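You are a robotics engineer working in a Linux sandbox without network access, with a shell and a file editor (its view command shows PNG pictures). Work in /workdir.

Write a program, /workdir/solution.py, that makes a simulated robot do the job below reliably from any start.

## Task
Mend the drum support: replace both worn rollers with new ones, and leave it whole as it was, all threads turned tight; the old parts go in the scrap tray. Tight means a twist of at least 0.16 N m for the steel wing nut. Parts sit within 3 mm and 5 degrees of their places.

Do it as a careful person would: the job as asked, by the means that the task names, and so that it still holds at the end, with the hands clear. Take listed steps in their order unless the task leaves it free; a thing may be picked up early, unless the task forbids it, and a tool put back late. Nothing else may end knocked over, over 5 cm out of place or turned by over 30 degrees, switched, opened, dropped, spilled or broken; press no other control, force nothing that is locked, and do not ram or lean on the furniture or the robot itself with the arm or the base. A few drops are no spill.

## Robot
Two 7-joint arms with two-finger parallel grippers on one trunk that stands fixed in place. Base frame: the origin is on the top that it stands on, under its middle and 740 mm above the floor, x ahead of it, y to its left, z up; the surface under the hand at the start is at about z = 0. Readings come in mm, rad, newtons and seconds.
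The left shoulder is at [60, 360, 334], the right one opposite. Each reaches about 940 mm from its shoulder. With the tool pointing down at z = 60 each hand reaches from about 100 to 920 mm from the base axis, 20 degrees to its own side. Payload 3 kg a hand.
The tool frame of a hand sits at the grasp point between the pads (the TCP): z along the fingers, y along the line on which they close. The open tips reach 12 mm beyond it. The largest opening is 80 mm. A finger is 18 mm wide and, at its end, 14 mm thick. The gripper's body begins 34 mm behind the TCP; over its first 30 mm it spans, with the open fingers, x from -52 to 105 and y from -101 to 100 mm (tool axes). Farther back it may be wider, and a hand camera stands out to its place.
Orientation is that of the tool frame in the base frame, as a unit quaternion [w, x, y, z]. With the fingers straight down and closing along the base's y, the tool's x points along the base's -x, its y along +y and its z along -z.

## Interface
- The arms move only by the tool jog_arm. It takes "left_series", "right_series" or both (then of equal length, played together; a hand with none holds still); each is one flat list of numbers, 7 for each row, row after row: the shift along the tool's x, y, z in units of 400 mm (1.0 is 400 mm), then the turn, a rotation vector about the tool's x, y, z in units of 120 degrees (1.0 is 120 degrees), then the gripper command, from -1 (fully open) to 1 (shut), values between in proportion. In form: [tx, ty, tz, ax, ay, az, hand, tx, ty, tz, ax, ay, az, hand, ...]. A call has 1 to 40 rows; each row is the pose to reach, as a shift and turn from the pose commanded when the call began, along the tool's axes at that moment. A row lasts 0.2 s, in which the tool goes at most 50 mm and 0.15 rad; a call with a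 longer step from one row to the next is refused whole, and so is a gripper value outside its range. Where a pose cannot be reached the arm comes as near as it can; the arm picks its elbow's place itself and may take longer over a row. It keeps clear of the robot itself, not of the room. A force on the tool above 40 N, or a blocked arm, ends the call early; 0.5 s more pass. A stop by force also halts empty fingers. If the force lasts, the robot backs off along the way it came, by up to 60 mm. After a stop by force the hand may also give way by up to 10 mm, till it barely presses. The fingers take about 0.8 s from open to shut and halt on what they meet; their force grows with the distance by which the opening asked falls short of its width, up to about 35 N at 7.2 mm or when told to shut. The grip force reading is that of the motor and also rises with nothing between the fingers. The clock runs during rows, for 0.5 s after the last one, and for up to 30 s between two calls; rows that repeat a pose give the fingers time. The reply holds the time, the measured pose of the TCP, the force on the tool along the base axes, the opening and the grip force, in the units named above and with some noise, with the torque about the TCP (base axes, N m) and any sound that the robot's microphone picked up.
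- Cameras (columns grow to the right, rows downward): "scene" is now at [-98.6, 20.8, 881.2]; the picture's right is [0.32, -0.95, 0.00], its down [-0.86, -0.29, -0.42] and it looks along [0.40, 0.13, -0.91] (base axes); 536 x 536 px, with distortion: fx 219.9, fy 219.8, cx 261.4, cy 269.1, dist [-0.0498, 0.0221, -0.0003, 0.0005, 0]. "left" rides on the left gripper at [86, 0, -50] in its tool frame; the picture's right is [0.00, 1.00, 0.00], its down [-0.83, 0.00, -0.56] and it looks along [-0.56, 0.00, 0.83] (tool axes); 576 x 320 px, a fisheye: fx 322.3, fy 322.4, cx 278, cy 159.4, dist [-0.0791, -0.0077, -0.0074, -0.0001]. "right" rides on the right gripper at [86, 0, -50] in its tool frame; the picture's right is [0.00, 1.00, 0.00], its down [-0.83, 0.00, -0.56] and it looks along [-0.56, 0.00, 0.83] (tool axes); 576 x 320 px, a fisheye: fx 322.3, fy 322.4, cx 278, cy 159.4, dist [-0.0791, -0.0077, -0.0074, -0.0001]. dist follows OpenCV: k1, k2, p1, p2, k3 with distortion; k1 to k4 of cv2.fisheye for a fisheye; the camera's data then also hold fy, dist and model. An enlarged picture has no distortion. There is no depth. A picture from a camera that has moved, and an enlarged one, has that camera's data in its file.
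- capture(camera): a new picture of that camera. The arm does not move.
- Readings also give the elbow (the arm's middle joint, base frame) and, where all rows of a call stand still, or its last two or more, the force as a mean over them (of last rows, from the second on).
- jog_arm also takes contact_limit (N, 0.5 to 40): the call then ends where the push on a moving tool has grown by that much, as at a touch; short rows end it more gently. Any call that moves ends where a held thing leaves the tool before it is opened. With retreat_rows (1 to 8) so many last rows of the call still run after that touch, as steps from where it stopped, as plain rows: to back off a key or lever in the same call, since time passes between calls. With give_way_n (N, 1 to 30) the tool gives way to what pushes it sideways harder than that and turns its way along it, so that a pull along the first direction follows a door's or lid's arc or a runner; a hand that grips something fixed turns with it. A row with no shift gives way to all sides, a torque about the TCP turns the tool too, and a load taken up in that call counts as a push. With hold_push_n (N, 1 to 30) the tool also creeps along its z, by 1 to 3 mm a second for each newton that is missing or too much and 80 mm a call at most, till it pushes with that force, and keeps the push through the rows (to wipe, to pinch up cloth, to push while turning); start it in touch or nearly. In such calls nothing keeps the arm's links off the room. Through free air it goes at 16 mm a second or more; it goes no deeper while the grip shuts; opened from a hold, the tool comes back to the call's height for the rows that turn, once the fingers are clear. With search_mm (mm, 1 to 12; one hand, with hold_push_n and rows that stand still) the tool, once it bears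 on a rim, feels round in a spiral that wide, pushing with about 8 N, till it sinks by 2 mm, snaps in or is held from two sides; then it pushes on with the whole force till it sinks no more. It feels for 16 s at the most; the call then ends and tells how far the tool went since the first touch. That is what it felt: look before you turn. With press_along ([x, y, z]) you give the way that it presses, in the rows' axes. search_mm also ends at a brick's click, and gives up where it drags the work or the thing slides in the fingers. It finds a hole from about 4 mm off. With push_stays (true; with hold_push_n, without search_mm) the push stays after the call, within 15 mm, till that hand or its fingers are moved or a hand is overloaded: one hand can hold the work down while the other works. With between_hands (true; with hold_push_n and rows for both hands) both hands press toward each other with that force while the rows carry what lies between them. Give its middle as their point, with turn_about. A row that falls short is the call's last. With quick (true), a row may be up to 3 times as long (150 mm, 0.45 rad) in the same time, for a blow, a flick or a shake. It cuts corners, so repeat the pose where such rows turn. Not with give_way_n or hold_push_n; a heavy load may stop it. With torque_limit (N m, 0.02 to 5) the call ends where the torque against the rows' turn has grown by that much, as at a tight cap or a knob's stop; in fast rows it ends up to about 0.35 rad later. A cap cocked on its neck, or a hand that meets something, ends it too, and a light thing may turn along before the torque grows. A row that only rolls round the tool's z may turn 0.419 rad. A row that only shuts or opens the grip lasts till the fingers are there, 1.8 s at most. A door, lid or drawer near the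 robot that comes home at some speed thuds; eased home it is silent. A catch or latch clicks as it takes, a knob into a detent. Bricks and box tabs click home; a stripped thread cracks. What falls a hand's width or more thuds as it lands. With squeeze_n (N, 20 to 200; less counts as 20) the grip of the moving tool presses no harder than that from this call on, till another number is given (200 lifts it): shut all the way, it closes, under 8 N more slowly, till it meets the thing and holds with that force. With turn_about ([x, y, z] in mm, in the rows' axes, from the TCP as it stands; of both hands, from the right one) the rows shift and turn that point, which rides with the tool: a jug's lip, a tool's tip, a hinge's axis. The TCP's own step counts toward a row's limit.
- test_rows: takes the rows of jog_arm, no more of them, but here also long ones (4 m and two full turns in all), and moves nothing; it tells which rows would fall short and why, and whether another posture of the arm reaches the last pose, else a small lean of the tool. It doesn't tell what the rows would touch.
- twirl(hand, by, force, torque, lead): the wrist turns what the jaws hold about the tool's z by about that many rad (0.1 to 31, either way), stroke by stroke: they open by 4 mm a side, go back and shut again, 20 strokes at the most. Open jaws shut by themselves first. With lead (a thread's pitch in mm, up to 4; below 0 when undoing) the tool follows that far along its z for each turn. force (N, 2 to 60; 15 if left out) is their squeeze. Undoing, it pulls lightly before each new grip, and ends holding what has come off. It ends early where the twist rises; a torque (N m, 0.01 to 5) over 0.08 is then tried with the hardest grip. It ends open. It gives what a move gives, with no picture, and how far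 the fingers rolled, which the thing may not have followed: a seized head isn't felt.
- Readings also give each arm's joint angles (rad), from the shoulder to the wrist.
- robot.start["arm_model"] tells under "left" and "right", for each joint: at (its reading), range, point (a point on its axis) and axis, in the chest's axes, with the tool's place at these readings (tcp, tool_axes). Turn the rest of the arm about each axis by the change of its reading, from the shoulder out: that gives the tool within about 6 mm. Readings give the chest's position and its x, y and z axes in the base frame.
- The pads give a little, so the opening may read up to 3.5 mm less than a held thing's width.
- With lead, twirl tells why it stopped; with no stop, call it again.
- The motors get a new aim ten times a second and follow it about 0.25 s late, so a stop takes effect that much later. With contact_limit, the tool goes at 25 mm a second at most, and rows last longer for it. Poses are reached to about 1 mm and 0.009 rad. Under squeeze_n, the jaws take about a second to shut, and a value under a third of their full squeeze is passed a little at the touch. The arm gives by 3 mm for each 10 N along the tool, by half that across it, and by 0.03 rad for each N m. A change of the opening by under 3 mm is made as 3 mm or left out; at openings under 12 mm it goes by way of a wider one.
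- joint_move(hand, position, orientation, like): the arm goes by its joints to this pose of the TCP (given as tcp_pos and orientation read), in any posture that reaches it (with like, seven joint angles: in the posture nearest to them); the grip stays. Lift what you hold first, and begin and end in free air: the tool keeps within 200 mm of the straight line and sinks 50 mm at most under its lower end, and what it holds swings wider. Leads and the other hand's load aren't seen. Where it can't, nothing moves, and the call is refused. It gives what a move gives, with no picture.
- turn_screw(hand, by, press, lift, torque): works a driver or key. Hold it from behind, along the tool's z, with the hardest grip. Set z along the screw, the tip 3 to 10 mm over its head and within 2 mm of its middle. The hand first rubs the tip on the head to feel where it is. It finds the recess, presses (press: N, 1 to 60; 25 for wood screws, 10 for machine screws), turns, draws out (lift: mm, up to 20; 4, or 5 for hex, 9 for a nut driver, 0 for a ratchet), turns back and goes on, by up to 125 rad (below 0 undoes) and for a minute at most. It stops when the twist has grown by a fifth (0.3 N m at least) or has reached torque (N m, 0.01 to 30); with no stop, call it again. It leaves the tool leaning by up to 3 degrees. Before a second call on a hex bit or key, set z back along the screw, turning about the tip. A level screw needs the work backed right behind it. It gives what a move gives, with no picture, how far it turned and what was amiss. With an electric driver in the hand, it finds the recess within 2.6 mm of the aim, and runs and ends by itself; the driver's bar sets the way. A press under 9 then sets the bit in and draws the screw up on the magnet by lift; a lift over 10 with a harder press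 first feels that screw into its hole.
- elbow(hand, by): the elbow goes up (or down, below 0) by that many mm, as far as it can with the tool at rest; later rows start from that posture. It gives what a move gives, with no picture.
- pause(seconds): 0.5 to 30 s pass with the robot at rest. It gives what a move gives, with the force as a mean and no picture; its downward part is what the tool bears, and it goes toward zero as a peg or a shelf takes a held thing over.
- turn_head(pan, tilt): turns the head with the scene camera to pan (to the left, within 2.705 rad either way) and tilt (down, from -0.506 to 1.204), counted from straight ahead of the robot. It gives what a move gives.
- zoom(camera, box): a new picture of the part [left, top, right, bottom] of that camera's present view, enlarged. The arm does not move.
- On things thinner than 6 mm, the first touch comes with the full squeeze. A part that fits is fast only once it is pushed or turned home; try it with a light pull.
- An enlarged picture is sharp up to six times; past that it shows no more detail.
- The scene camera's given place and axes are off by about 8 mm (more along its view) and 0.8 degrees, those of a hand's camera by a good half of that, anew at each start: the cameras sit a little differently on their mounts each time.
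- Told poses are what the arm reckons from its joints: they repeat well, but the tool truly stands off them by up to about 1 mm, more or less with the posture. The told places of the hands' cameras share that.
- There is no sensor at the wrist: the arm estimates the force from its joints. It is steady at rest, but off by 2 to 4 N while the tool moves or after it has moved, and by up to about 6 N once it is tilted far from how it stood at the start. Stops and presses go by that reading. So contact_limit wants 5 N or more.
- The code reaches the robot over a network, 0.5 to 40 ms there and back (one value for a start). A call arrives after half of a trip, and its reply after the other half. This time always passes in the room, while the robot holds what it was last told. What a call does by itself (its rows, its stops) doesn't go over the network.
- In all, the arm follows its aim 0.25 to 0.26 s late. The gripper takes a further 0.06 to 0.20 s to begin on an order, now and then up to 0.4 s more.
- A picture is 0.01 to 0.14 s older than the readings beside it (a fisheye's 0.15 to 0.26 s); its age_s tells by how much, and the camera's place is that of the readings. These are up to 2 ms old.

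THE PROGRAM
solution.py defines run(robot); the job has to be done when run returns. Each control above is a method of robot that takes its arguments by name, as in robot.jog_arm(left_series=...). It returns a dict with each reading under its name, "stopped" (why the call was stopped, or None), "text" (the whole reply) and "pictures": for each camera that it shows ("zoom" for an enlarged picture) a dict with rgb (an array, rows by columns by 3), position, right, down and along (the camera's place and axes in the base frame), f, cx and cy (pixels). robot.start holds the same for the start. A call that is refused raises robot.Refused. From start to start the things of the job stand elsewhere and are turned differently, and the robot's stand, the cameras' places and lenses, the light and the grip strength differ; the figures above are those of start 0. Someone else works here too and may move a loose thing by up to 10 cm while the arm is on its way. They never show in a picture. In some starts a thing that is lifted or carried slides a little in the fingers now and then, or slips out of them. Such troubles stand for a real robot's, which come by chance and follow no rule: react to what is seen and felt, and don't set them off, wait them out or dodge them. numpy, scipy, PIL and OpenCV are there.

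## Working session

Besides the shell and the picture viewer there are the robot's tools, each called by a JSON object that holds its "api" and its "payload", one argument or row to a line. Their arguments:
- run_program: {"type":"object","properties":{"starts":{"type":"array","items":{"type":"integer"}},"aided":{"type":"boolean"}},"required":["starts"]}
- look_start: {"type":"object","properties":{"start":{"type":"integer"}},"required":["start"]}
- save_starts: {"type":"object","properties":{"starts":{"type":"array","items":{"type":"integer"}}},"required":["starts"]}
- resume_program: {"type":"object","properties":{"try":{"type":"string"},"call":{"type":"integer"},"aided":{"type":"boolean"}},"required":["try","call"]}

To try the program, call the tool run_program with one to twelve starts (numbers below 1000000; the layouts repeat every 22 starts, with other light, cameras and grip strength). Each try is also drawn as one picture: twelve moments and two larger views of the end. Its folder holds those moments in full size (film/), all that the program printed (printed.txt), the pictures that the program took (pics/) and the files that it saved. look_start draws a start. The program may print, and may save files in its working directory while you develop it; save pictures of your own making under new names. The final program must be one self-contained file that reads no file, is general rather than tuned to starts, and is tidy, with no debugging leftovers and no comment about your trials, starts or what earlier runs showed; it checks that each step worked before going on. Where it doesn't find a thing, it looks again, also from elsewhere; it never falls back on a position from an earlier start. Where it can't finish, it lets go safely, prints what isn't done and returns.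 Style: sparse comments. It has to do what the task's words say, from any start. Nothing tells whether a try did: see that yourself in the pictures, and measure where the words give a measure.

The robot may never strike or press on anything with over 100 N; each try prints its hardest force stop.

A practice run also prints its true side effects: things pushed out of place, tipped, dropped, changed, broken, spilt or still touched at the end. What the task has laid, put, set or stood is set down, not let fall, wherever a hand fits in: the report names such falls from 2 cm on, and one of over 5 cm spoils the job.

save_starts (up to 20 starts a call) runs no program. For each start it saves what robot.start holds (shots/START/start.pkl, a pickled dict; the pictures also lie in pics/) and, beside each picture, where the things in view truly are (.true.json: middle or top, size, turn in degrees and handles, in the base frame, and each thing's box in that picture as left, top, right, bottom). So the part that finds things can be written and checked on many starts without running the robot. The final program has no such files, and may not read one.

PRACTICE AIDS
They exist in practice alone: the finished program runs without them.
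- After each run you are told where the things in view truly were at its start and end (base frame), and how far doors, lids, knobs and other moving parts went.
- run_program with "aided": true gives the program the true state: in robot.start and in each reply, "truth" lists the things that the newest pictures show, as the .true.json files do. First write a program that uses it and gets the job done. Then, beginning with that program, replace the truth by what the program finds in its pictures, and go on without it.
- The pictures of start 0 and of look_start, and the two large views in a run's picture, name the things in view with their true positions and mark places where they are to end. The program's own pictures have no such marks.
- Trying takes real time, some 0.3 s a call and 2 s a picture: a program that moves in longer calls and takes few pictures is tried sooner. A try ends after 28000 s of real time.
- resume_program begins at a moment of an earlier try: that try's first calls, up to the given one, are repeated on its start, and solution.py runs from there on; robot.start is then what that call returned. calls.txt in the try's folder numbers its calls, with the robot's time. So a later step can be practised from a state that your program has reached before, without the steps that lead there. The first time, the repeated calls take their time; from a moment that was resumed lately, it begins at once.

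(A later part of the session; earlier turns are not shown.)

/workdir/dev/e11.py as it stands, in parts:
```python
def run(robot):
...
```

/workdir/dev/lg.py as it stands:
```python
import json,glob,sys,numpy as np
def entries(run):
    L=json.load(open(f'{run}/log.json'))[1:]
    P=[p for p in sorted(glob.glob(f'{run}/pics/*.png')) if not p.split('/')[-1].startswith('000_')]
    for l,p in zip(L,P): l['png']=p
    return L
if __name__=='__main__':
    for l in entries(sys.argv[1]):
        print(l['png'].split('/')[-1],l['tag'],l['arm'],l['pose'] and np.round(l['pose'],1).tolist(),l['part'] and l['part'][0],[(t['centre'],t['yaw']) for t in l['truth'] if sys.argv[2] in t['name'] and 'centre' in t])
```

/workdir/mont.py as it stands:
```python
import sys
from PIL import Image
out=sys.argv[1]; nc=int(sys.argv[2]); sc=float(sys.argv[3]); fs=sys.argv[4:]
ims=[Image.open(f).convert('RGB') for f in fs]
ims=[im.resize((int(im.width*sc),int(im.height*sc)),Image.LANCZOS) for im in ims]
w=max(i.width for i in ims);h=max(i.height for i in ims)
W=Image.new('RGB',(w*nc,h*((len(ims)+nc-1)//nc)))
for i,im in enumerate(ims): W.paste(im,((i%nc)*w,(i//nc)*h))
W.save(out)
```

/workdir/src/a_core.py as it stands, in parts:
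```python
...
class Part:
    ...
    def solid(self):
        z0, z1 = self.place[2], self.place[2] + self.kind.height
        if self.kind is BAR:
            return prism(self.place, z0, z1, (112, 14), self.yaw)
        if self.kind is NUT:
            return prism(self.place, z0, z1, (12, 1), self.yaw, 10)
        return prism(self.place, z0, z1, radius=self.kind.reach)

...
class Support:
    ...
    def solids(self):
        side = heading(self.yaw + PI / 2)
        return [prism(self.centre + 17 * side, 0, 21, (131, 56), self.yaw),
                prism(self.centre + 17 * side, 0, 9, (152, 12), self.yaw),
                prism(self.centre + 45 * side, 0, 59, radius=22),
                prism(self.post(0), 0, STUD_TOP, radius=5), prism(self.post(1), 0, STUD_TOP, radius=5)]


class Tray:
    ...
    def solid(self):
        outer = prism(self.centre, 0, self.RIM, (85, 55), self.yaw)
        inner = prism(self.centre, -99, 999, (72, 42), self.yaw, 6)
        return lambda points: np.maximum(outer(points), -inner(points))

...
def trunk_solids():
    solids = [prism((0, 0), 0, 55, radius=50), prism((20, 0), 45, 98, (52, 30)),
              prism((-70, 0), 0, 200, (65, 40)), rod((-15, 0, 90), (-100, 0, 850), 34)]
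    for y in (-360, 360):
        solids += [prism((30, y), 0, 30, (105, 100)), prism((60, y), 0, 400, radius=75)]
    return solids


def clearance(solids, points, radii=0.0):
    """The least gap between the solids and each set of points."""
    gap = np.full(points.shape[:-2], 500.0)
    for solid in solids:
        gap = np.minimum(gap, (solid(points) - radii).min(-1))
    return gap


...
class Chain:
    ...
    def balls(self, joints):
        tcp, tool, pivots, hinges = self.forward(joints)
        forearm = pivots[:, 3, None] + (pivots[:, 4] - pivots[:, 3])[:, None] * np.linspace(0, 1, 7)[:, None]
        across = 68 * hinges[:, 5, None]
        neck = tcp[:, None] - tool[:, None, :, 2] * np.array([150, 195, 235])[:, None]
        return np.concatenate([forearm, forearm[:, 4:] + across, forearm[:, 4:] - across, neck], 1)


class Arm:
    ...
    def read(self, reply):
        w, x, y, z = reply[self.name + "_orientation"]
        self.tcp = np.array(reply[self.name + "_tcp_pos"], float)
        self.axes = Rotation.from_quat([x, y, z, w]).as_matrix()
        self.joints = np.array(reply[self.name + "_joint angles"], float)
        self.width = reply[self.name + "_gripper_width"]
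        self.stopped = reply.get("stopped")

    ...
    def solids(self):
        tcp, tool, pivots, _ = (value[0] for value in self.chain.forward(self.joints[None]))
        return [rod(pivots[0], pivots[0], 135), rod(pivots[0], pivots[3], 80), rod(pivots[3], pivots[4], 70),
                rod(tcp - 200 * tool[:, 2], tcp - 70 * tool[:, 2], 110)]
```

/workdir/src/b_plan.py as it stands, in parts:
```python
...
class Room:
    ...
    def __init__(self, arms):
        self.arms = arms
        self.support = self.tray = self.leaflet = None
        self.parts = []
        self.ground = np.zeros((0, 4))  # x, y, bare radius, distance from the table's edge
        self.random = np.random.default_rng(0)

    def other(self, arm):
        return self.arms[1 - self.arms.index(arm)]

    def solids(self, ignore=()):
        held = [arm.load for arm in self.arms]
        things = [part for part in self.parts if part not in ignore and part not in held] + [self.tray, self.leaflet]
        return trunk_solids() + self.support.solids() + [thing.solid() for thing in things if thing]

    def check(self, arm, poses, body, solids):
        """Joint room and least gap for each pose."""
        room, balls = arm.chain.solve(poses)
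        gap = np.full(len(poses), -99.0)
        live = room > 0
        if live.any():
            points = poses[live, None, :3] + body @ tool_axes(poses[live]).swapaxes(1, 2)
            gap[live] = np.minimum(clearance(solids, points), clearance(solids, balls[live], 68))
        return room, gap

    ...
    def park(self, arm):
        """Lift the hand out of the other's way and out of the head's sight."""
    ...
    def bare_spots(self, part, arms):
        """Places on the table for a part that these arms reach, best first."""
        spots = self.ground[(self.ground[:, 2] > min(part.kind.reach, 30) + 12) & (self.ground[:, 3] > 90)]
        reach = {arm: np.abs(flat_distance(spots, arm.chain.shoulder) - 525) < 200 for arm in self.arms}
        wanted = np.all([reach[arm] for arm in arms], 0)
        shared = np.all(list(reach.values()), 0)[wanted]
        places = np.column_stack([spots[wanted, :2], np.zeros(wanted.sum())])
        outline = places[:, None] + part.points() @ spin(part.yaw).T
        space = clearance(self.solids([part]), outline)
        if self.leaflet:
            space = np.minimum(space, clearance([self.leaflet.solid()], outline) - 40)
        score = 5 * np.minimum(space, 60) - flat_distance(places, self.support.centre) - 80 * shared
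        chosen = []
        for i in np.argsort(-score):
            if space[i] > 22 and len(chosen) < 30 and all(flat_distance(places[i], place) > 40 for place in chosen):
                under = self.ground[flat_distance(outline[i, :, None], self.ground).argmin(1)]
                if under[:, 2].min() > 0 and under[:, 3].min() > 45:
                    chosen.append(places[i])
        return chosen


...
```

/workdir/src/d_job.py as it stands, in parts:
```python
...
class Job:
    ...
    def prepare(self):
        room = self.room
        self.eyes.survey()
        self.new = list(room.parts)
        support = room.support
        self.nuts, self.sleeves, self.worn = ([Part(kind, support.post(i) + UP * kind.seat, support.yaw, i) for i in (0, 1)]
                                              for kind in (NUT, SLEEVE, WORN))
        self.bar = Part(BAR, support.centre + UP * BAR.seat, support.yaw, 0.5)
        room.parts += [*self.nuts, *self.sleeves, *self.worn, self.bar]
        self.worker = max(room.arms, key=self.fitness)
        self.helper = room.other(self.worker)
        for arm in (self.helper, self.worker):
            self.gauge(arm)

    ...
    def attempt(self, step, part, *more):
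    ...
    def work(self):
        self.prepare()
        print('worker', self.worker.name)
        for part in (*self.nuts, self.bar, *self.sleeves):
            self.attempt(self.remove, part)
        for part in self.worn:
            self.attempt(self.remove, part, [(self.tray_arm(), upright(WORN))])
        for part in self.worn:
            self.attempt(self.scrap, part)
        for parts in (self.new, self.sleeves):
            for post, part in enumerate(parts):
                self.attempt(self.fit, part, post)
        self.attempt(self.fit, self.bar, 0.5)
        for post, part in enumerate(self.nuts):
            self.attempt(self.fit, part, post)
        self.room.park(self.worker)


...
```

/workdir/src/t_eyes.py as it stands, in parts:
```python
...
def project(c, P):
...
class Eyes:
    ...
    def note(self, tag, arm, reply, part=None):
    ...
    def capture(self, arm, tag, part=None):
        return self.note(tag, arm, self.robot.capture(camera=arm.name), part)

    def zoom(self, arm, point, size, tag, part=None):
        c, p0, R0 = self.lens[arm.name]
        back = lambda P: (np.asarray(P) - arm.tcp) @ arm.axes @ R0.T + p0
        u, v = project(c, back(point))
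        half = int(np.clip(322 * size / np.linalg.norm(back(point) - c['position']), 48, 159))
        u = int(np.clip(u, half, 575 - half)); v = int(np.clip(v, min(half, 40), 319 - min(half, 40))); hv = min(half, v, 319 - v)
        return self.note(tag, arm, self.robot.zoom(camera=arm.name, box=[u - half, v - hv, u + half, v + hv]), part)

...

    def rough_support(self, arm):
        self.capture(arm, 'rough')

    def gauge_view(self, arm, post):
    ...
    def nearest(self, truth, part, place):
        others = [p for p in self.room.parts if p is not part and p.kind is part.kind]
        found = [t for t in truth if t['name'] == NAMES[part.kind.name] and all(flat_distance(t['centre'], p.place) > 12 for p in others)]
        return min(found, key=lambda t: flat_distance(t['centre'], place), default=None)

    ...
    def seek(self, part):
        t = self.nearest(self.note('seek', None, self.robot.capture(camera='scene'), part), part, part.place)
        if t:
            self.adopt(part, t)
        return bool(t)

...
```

```bash
cd /workdir && grep -E "^left|^True|^False|fell|test" runs/018_start12/printed.txt | cut -c1-330 | head -30; ls runs/018_start12/pics
```

```text
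left [ 120.5 -107.    27.    -4.5    0. ] True
left [ 120.5 -107.    27.    -2.9    0. ] True
left [ 120.5 -107.    27.    -1.3    0. ] True
left [ 120.5 -107.    27.     0.2    0. ] True
   test [260.  -60.  135.   -0.6   0. ] [[120.53, -107.04, 135.0, 1.82, 0.0], [120.53, -107.04, 27.0, 1.82, 0.0]] [ 0.871  0.117  0.248  2.524 -0.059  0.501  0.569] left hand would fall short: row 3, 4 (row 3: the arm would meet the robot's body; short by 34.0 mm and 0.559 rad; another posture of the arm reaches the last pose)
left [ 120.5 -107.    27.     1.8    0. ] False
left [ 137.5 -175.    27.    -4.5    0. ] True
left [ 137.5 -175.    27.    -2.9    0. ] True
left [ 137.5 -175.    27.    -1.3    0. ] True
left [ 137.5 -175.    27.     0.2    0. ] True
   test [260.  -60.  135.   -0.6   0. ] [[137.47, -174.96, 135.0, 1.82, 0.0], [137.47, -174.96, 27.0, 1.82, 0.0]] [ 0.871  0.117  0.248  2.524 -0.059  0.501  0.569] left hand would fall short: row 3, 4 (row 3: the arm would meet the robot's body; short by 37.0 mm and 0.541 rad; another posture of the arm reaches the last pose)
left [ 137.5 -175.    27.     1.8    0. ] False
True [ 1.01  0.31  0.41  2.26 -0.22  0.6   0.26] [ 137.1 -174.3  135. ]
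True [ 1.12  0.56  0.26  2.21 -0.36  0.41  0.36] [ 137.5 -174.2   29.8]
True [ 0.98  0.14  0.45  2.5  -0.13  0.51  0.21] [ 120.8 -106.7  135.2]
True [ 1.11  0.45  0.26  2.44 -0.41  0.28  0.42] [ 120.4 -106.4   29.8]
   test [260. -60. 135.   1.   0.] [[120.53, -107.04, 135.0, -4.47, 0.0], [120.53, -107.04, 27.0, -4.47, 0.0]] [ 0.274 -0.18   0.778  2.843  0.291  0.447 -0.218] right hand would fall short: row 4, 5, 6, 7 (row 4: joint 7 at its end (1 is at the shoulder); short by 22.0 mm and 0.803 rad; another posture of the arm reaches the la
   test [260. -60. 135.   1.   0.] [[120.53, -107.04, 135.0, -2.9, 0.0], [120.53, -107.04, 27.0, -2.9, 0.0]] [ 0.274 -0.18   0.778  2.843  0.291  0.447 -0.218] right hand would fall short: row 3, 4, 5 (row 3: joint 7 at its end (1 is at the shoulder); short by 6.0 mm and 0.157 rad; another posture of the arm reaches the last pos
   test [260. -60. 135.   1.   0.] [[137.47, -174.96, 135.0, -4.47, 0.0], [137.47, -174.96, 27.0, -4.47, 0.0]] [ 0.274 -0.18   0.778  2.843  0.291  0.447 -0.218] right hand would fall short: row 4, 5, 6, 7 (row 4: joint 7 at its end (1 is at the shoulder); short by 23.0 mm and 0.75 rad; another posture of the arm reaches the las
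   test [260. -60. 135.   1.   0.] [[137.47, -174.96, 135.0, -2.9, 0.0], [137.47, -174.96, 27.0, -2.9, 0.0]] [ 0.274 -0.18   0.778  2.843  0.291  0.447 -0.218] right hand would fall short: row 3, 4, 5 (row 3: joint 2, 4 at its end (1 is at the shoulder); short by 20.0 mm and 0.419 rad; another posture of the arm reaches the last
   test [260. -60. 135.   1.   0.] [[137.47, -174.96, 135.0, -1.33, 0.0], [137.47, -174.96, 27.0, -1.33, 0.0]] [ 0.274 -0.18   0.778  2.843  0.291  0.447 -0.218] right hand would fall short: row 2, 3, 4 (row 2: joint 2, 4 at its end (1 is at the shoulder); short by 6.0 mm and 0.07 rad; another posture of the arm reaches the last
   test [260. -60. 135.   1.   0.] [[137.47, -174.96, 135.0, 0.24, 0.0], [137.47, -174.96, 27.0, 0.24, 0.0]] [ 0.274 -0.18   0.778  2.843  0.291  0.447 -0.218] right hand would fall short: row 2, 3 (row 2: joint 4 at its end (1 is at the shoulder); short by 63.0 mm and 0.279 rad; another posture of the arm reaches the last pose)
   test [260. -60. 135.   1.   0.] [[137.47, -174.96, 135.0, 1.82, 0.0], [137.47, -174.96, 27.0, 1.82, 0.0]] [ 0.274 -0.18   0.778  2.843  0.291  0.447 -0.218] right hand would fall short: row 2, 3 (row 2: joint 4 at its end (1 is at the shoulder); short by 63.0 mm and 0.314 rad; another posture of the arm reaches the last pose)
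000_left.json
000_left.png
000_right.json
000_right.png
000_scene.json
000_scene.png
019_scene.json
019_scene.png
024_scene.json
024_scene.png
```

```bash
cd /workdir && python - <<'EOF'
import re
p='src/b_plan.py'; s=open(p).read()
s=s.replace("""        return trunk_solids() + self.support.solids() + [thing.solid() for thing in things if thing]""","""        return self.support.solids() + [thing.solid() for thing in things if thing]""")
s=s.replace("""            gap[live] = np.minimum(clearance(solids, points), clearance(solids, balls[live], 68))""","""            # The arm swings its own elbow away from the trunk, so the links need less room there.
            gap[live] = np.min([clearance(solids + self.trunk, points), clearance(solids, balls[live], 68),
                                clearance(self.trunk, balls[live], 15)], 0)""")
s=s.replace("""        self.parts = []
""","""        self.parts, self.trunk = [], trunk_solids()
""")
s=s.replace("space = clearance(self.solids([part]), outline)","space = clearance(self.solids([part]) + self.trunk, outline)")
open(p,'w').write(s)
EOF
(python dev/mock.py 0 1 2 3 4 5 6 7 8 9 10 > /tmp/m1.txt &  python dev/mock.py 11 12 13 14 15 16 17 18 19 20 21 > /tmp/m2.txt; wait); cat /tmp/m1.txt /tmp/m2.txt | cut -c1-250; cat src/a_core.py src/b_plan.py src/t_eyes.py src/d_job.py > solution.py
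```

```text
0 498 calls 15 s ['worker left'] OK llllll
1 496 calls 14 s ['worker left'] OK llllll
2 496 calls 16 s ['worker left'] OK llllll
3 495 calls 14 s ['worker left'] OK llllll
4 495 calls 15 s ['worker left'] OK llllll
5 502 calls 14 s ['worker left'] OK llllrl
6 497 calls 14 s ['worker left'] OK llllll
7 495 calls 15 s ['worker left'] OK llllll
8 497 calls 14 s ['worker left'] OK llllll
9 497 calls 14 s ['worker left'] OK llllll
10 495 calls 14 s ['worker left'] OK llllll
11 499 calls 15 s ['worker left'] OK llllll
12 503 calls 12 s ['worker right'] OK rrllrr
13 495 calls 15 s ['worker left'] OK llllll
14 499 calls 12 s ['worker right'] OK rrllrr
15 495 calls 13 s ['worker left'] OK llllll
16 496 calls 15 s ['worker left'] OK llllll
17 496 calls 14 s ['worker left'] OK llllll
18 496 calls 15 s ['worker left'] OK llllll
19 497 calls 16 s ['worker left'] OK llllll
20 497 calls 16 s ['worker left'] OK llllll
21 499 calls 14 s ['worker right'] OK rrrrrr
```

```bash
cd /workdir && python - <<'EOF'
import sys; sys.path.insert(0,'dev')
from lg import entries
import subprocess
L=entries('runs/017_start0')
for l in L: print(l['png'].split('/')[-1][:-4],l['tag'],l['part'] and l['part'][0],end=' | ')
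c=[l['png'] for l in L if l['tag']=='close']
h=[l['png'] for l in L if l['tag']=='held']
subprocess.run(['python','mont.py','/tmp/a.png','4','0.7',*c[:8]])
subprocess.run(['python','mont.py','/tmp/b.png','4','0.7',*[h[i] for i in (0,2,3,5,7,9,11,14)]])
EOF
```

```text
006_right rough None | 007_zoom gauge None | 013_zoom gauge None | 017_zoom gauge None | 025_zoom gauge None | 031_left rough None | 032_zoom gauge None | 038_zoom gauge None | 041_zoom gauge None | 046_zoom gauge None | 127_zoom held wing nut | 208_zoom held wing nut | 225_zoom held tie bar | 241_zoom held sleeve | 257_zoom held sleeve | 272_zoom held worn roller | 288_zoom held worn roller | 297_left spot worn roller | 299_zoom close worn roller | 307_left tray None | 308_zoom held worn roller | 316_left spot worn roller | 318_zoom close worn roller | 327_left tray None | 328_zoom held worn roller | 337_left spot new roller | 340_zoom close new roller | 348_zoom held new roller | 357_left spot new roller | 359_zoom close new roller | 367_zoom held new roller | 376_left spot sleeve | 378_zoom close sleeve | 385_zoom held sleeve | 394_left spot sleeve | 396_zoom close sleeve | 404_zoom held sleeve | 412_left spot tie bar | 415_zoom close tie bar | 423_zoom held tie bar | 431_left spot wing nut | 433_zoom close wing nut | 446_zoom held wing nut | 452_scene seek wing nut | 456_left spot wing nut | 458_zoom close wing nut | 470_zoom held wing nut | 476_scene seek wing nut | 480_left spot wing nut | 482_zoom close wing nut | 494_zoom held wing nut | 500_scene seek wing nut | 504_left spot wing nut | 506_zoom close wing nut | 518_zoom held wing nut | 524_scene seek wing nut | 
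```

View /tmp/a.png

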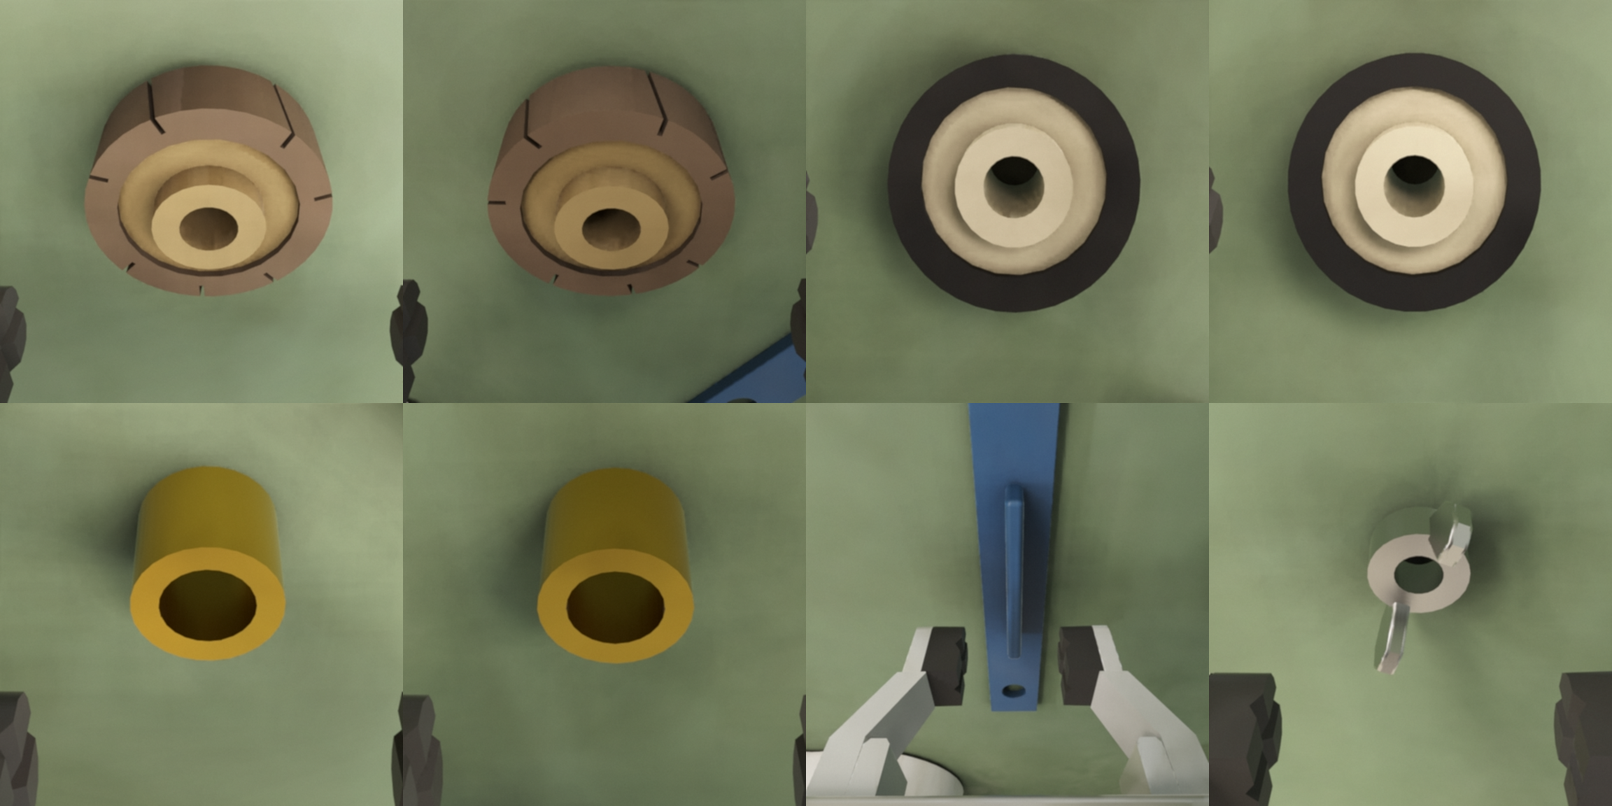

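View /tmp/b.png

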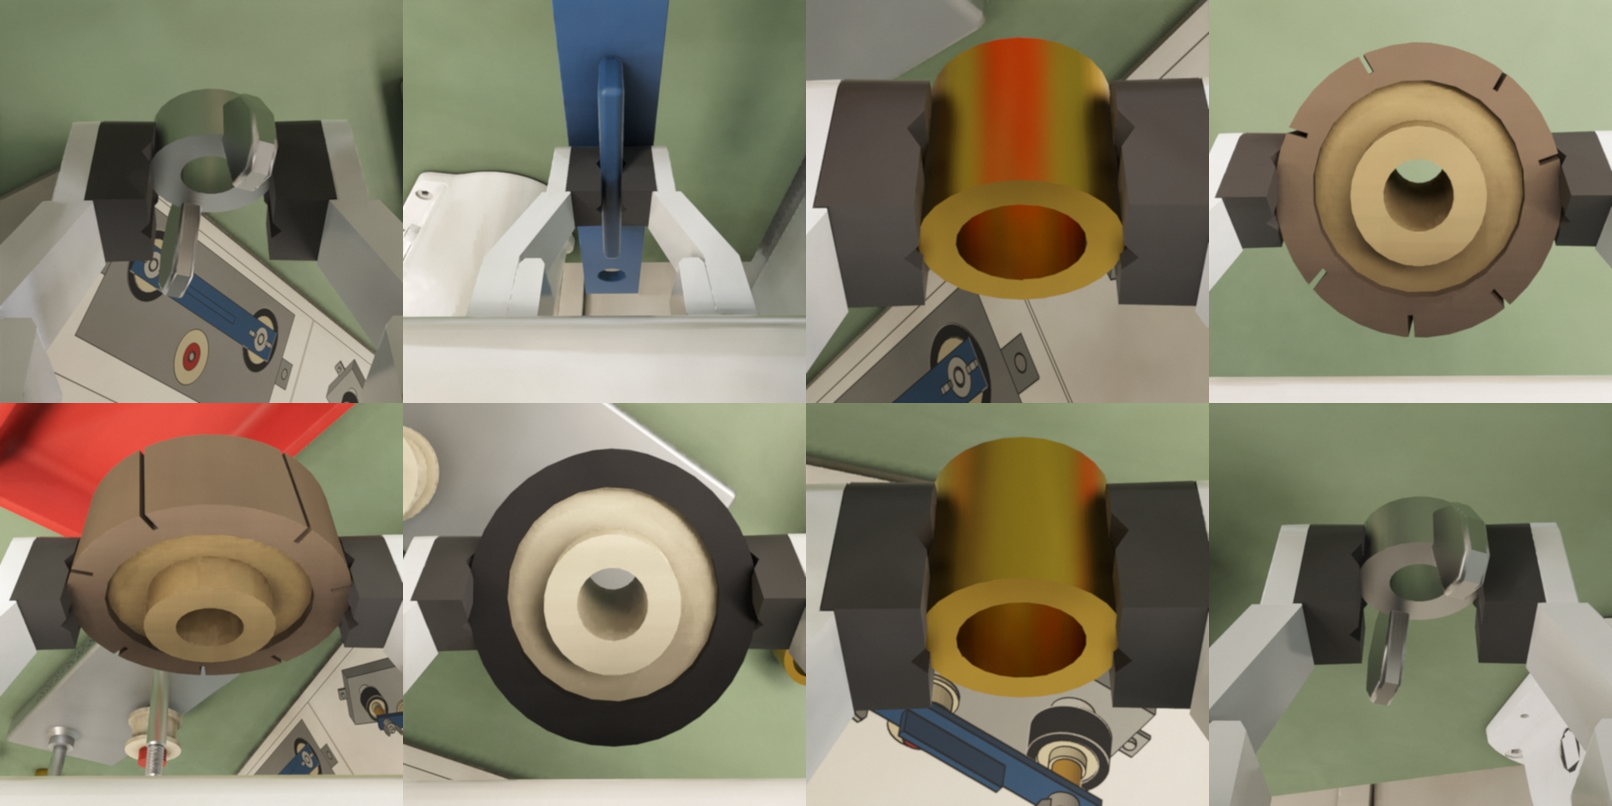

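```bash
cd /workdir && python - <<'EOF'
p='src/t_eyes.py'; s=open(p).read()
s=s.replace("""    def rough_support(self, arm):
        self.capture(arm, 'rough')
""","""    def overview(self, tag):
        for arm in self.room.arms: self.room.park(arm)
        r = self.robot.capture(camera='scene'); self.note(tag, None, r)
        c = r['pictures']['scene']
        u, v = project(c, self.room.support.centre)
        for du, dv in ((-50, 0), (50, 0)):
            self.note(tag + 'zoom', None, self.robot.zoom(camera='scene', box=[int(u + du - 90), int(v + dv - 90), int(u + du + 90), int(v + dv + 90)]))
""")
s=s.replace("""        t = self.nearest(self.note('seek', None, self.robot.capture(camera='scene'), part), part, part.place)
""","""        self.overview('lost')
        t = self.nearest(self.note('seek', None, self.robot.capture(camera='scene'), part), part, part.place)
""")
open(p,'w').write(s)
p='src/d_job.py'; s=open(p).read()
s=s.replace("""        self.helper = room.other(self.worker)
""","""        self.helper = room.other(self.worker)
        self.eyes.overview('parked')
""")
s=s.replace("""        for part in self.worn:
            self.attempt(self.scrap, part)
""","""        self.eyes.overview('mid')
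        for part in self.worn:
            self.attempt(self.scrap, part)
""")
s=s.replace("""        self.room.park(self.worker)
""","""        self.eyes.overview('end')
""")
open(p,'w').write(s)
EOF
cat src/a_core.py src/b_plan.py src/t_eyes.py src/d_job.py > solution.py
```

```text
(no output)
```

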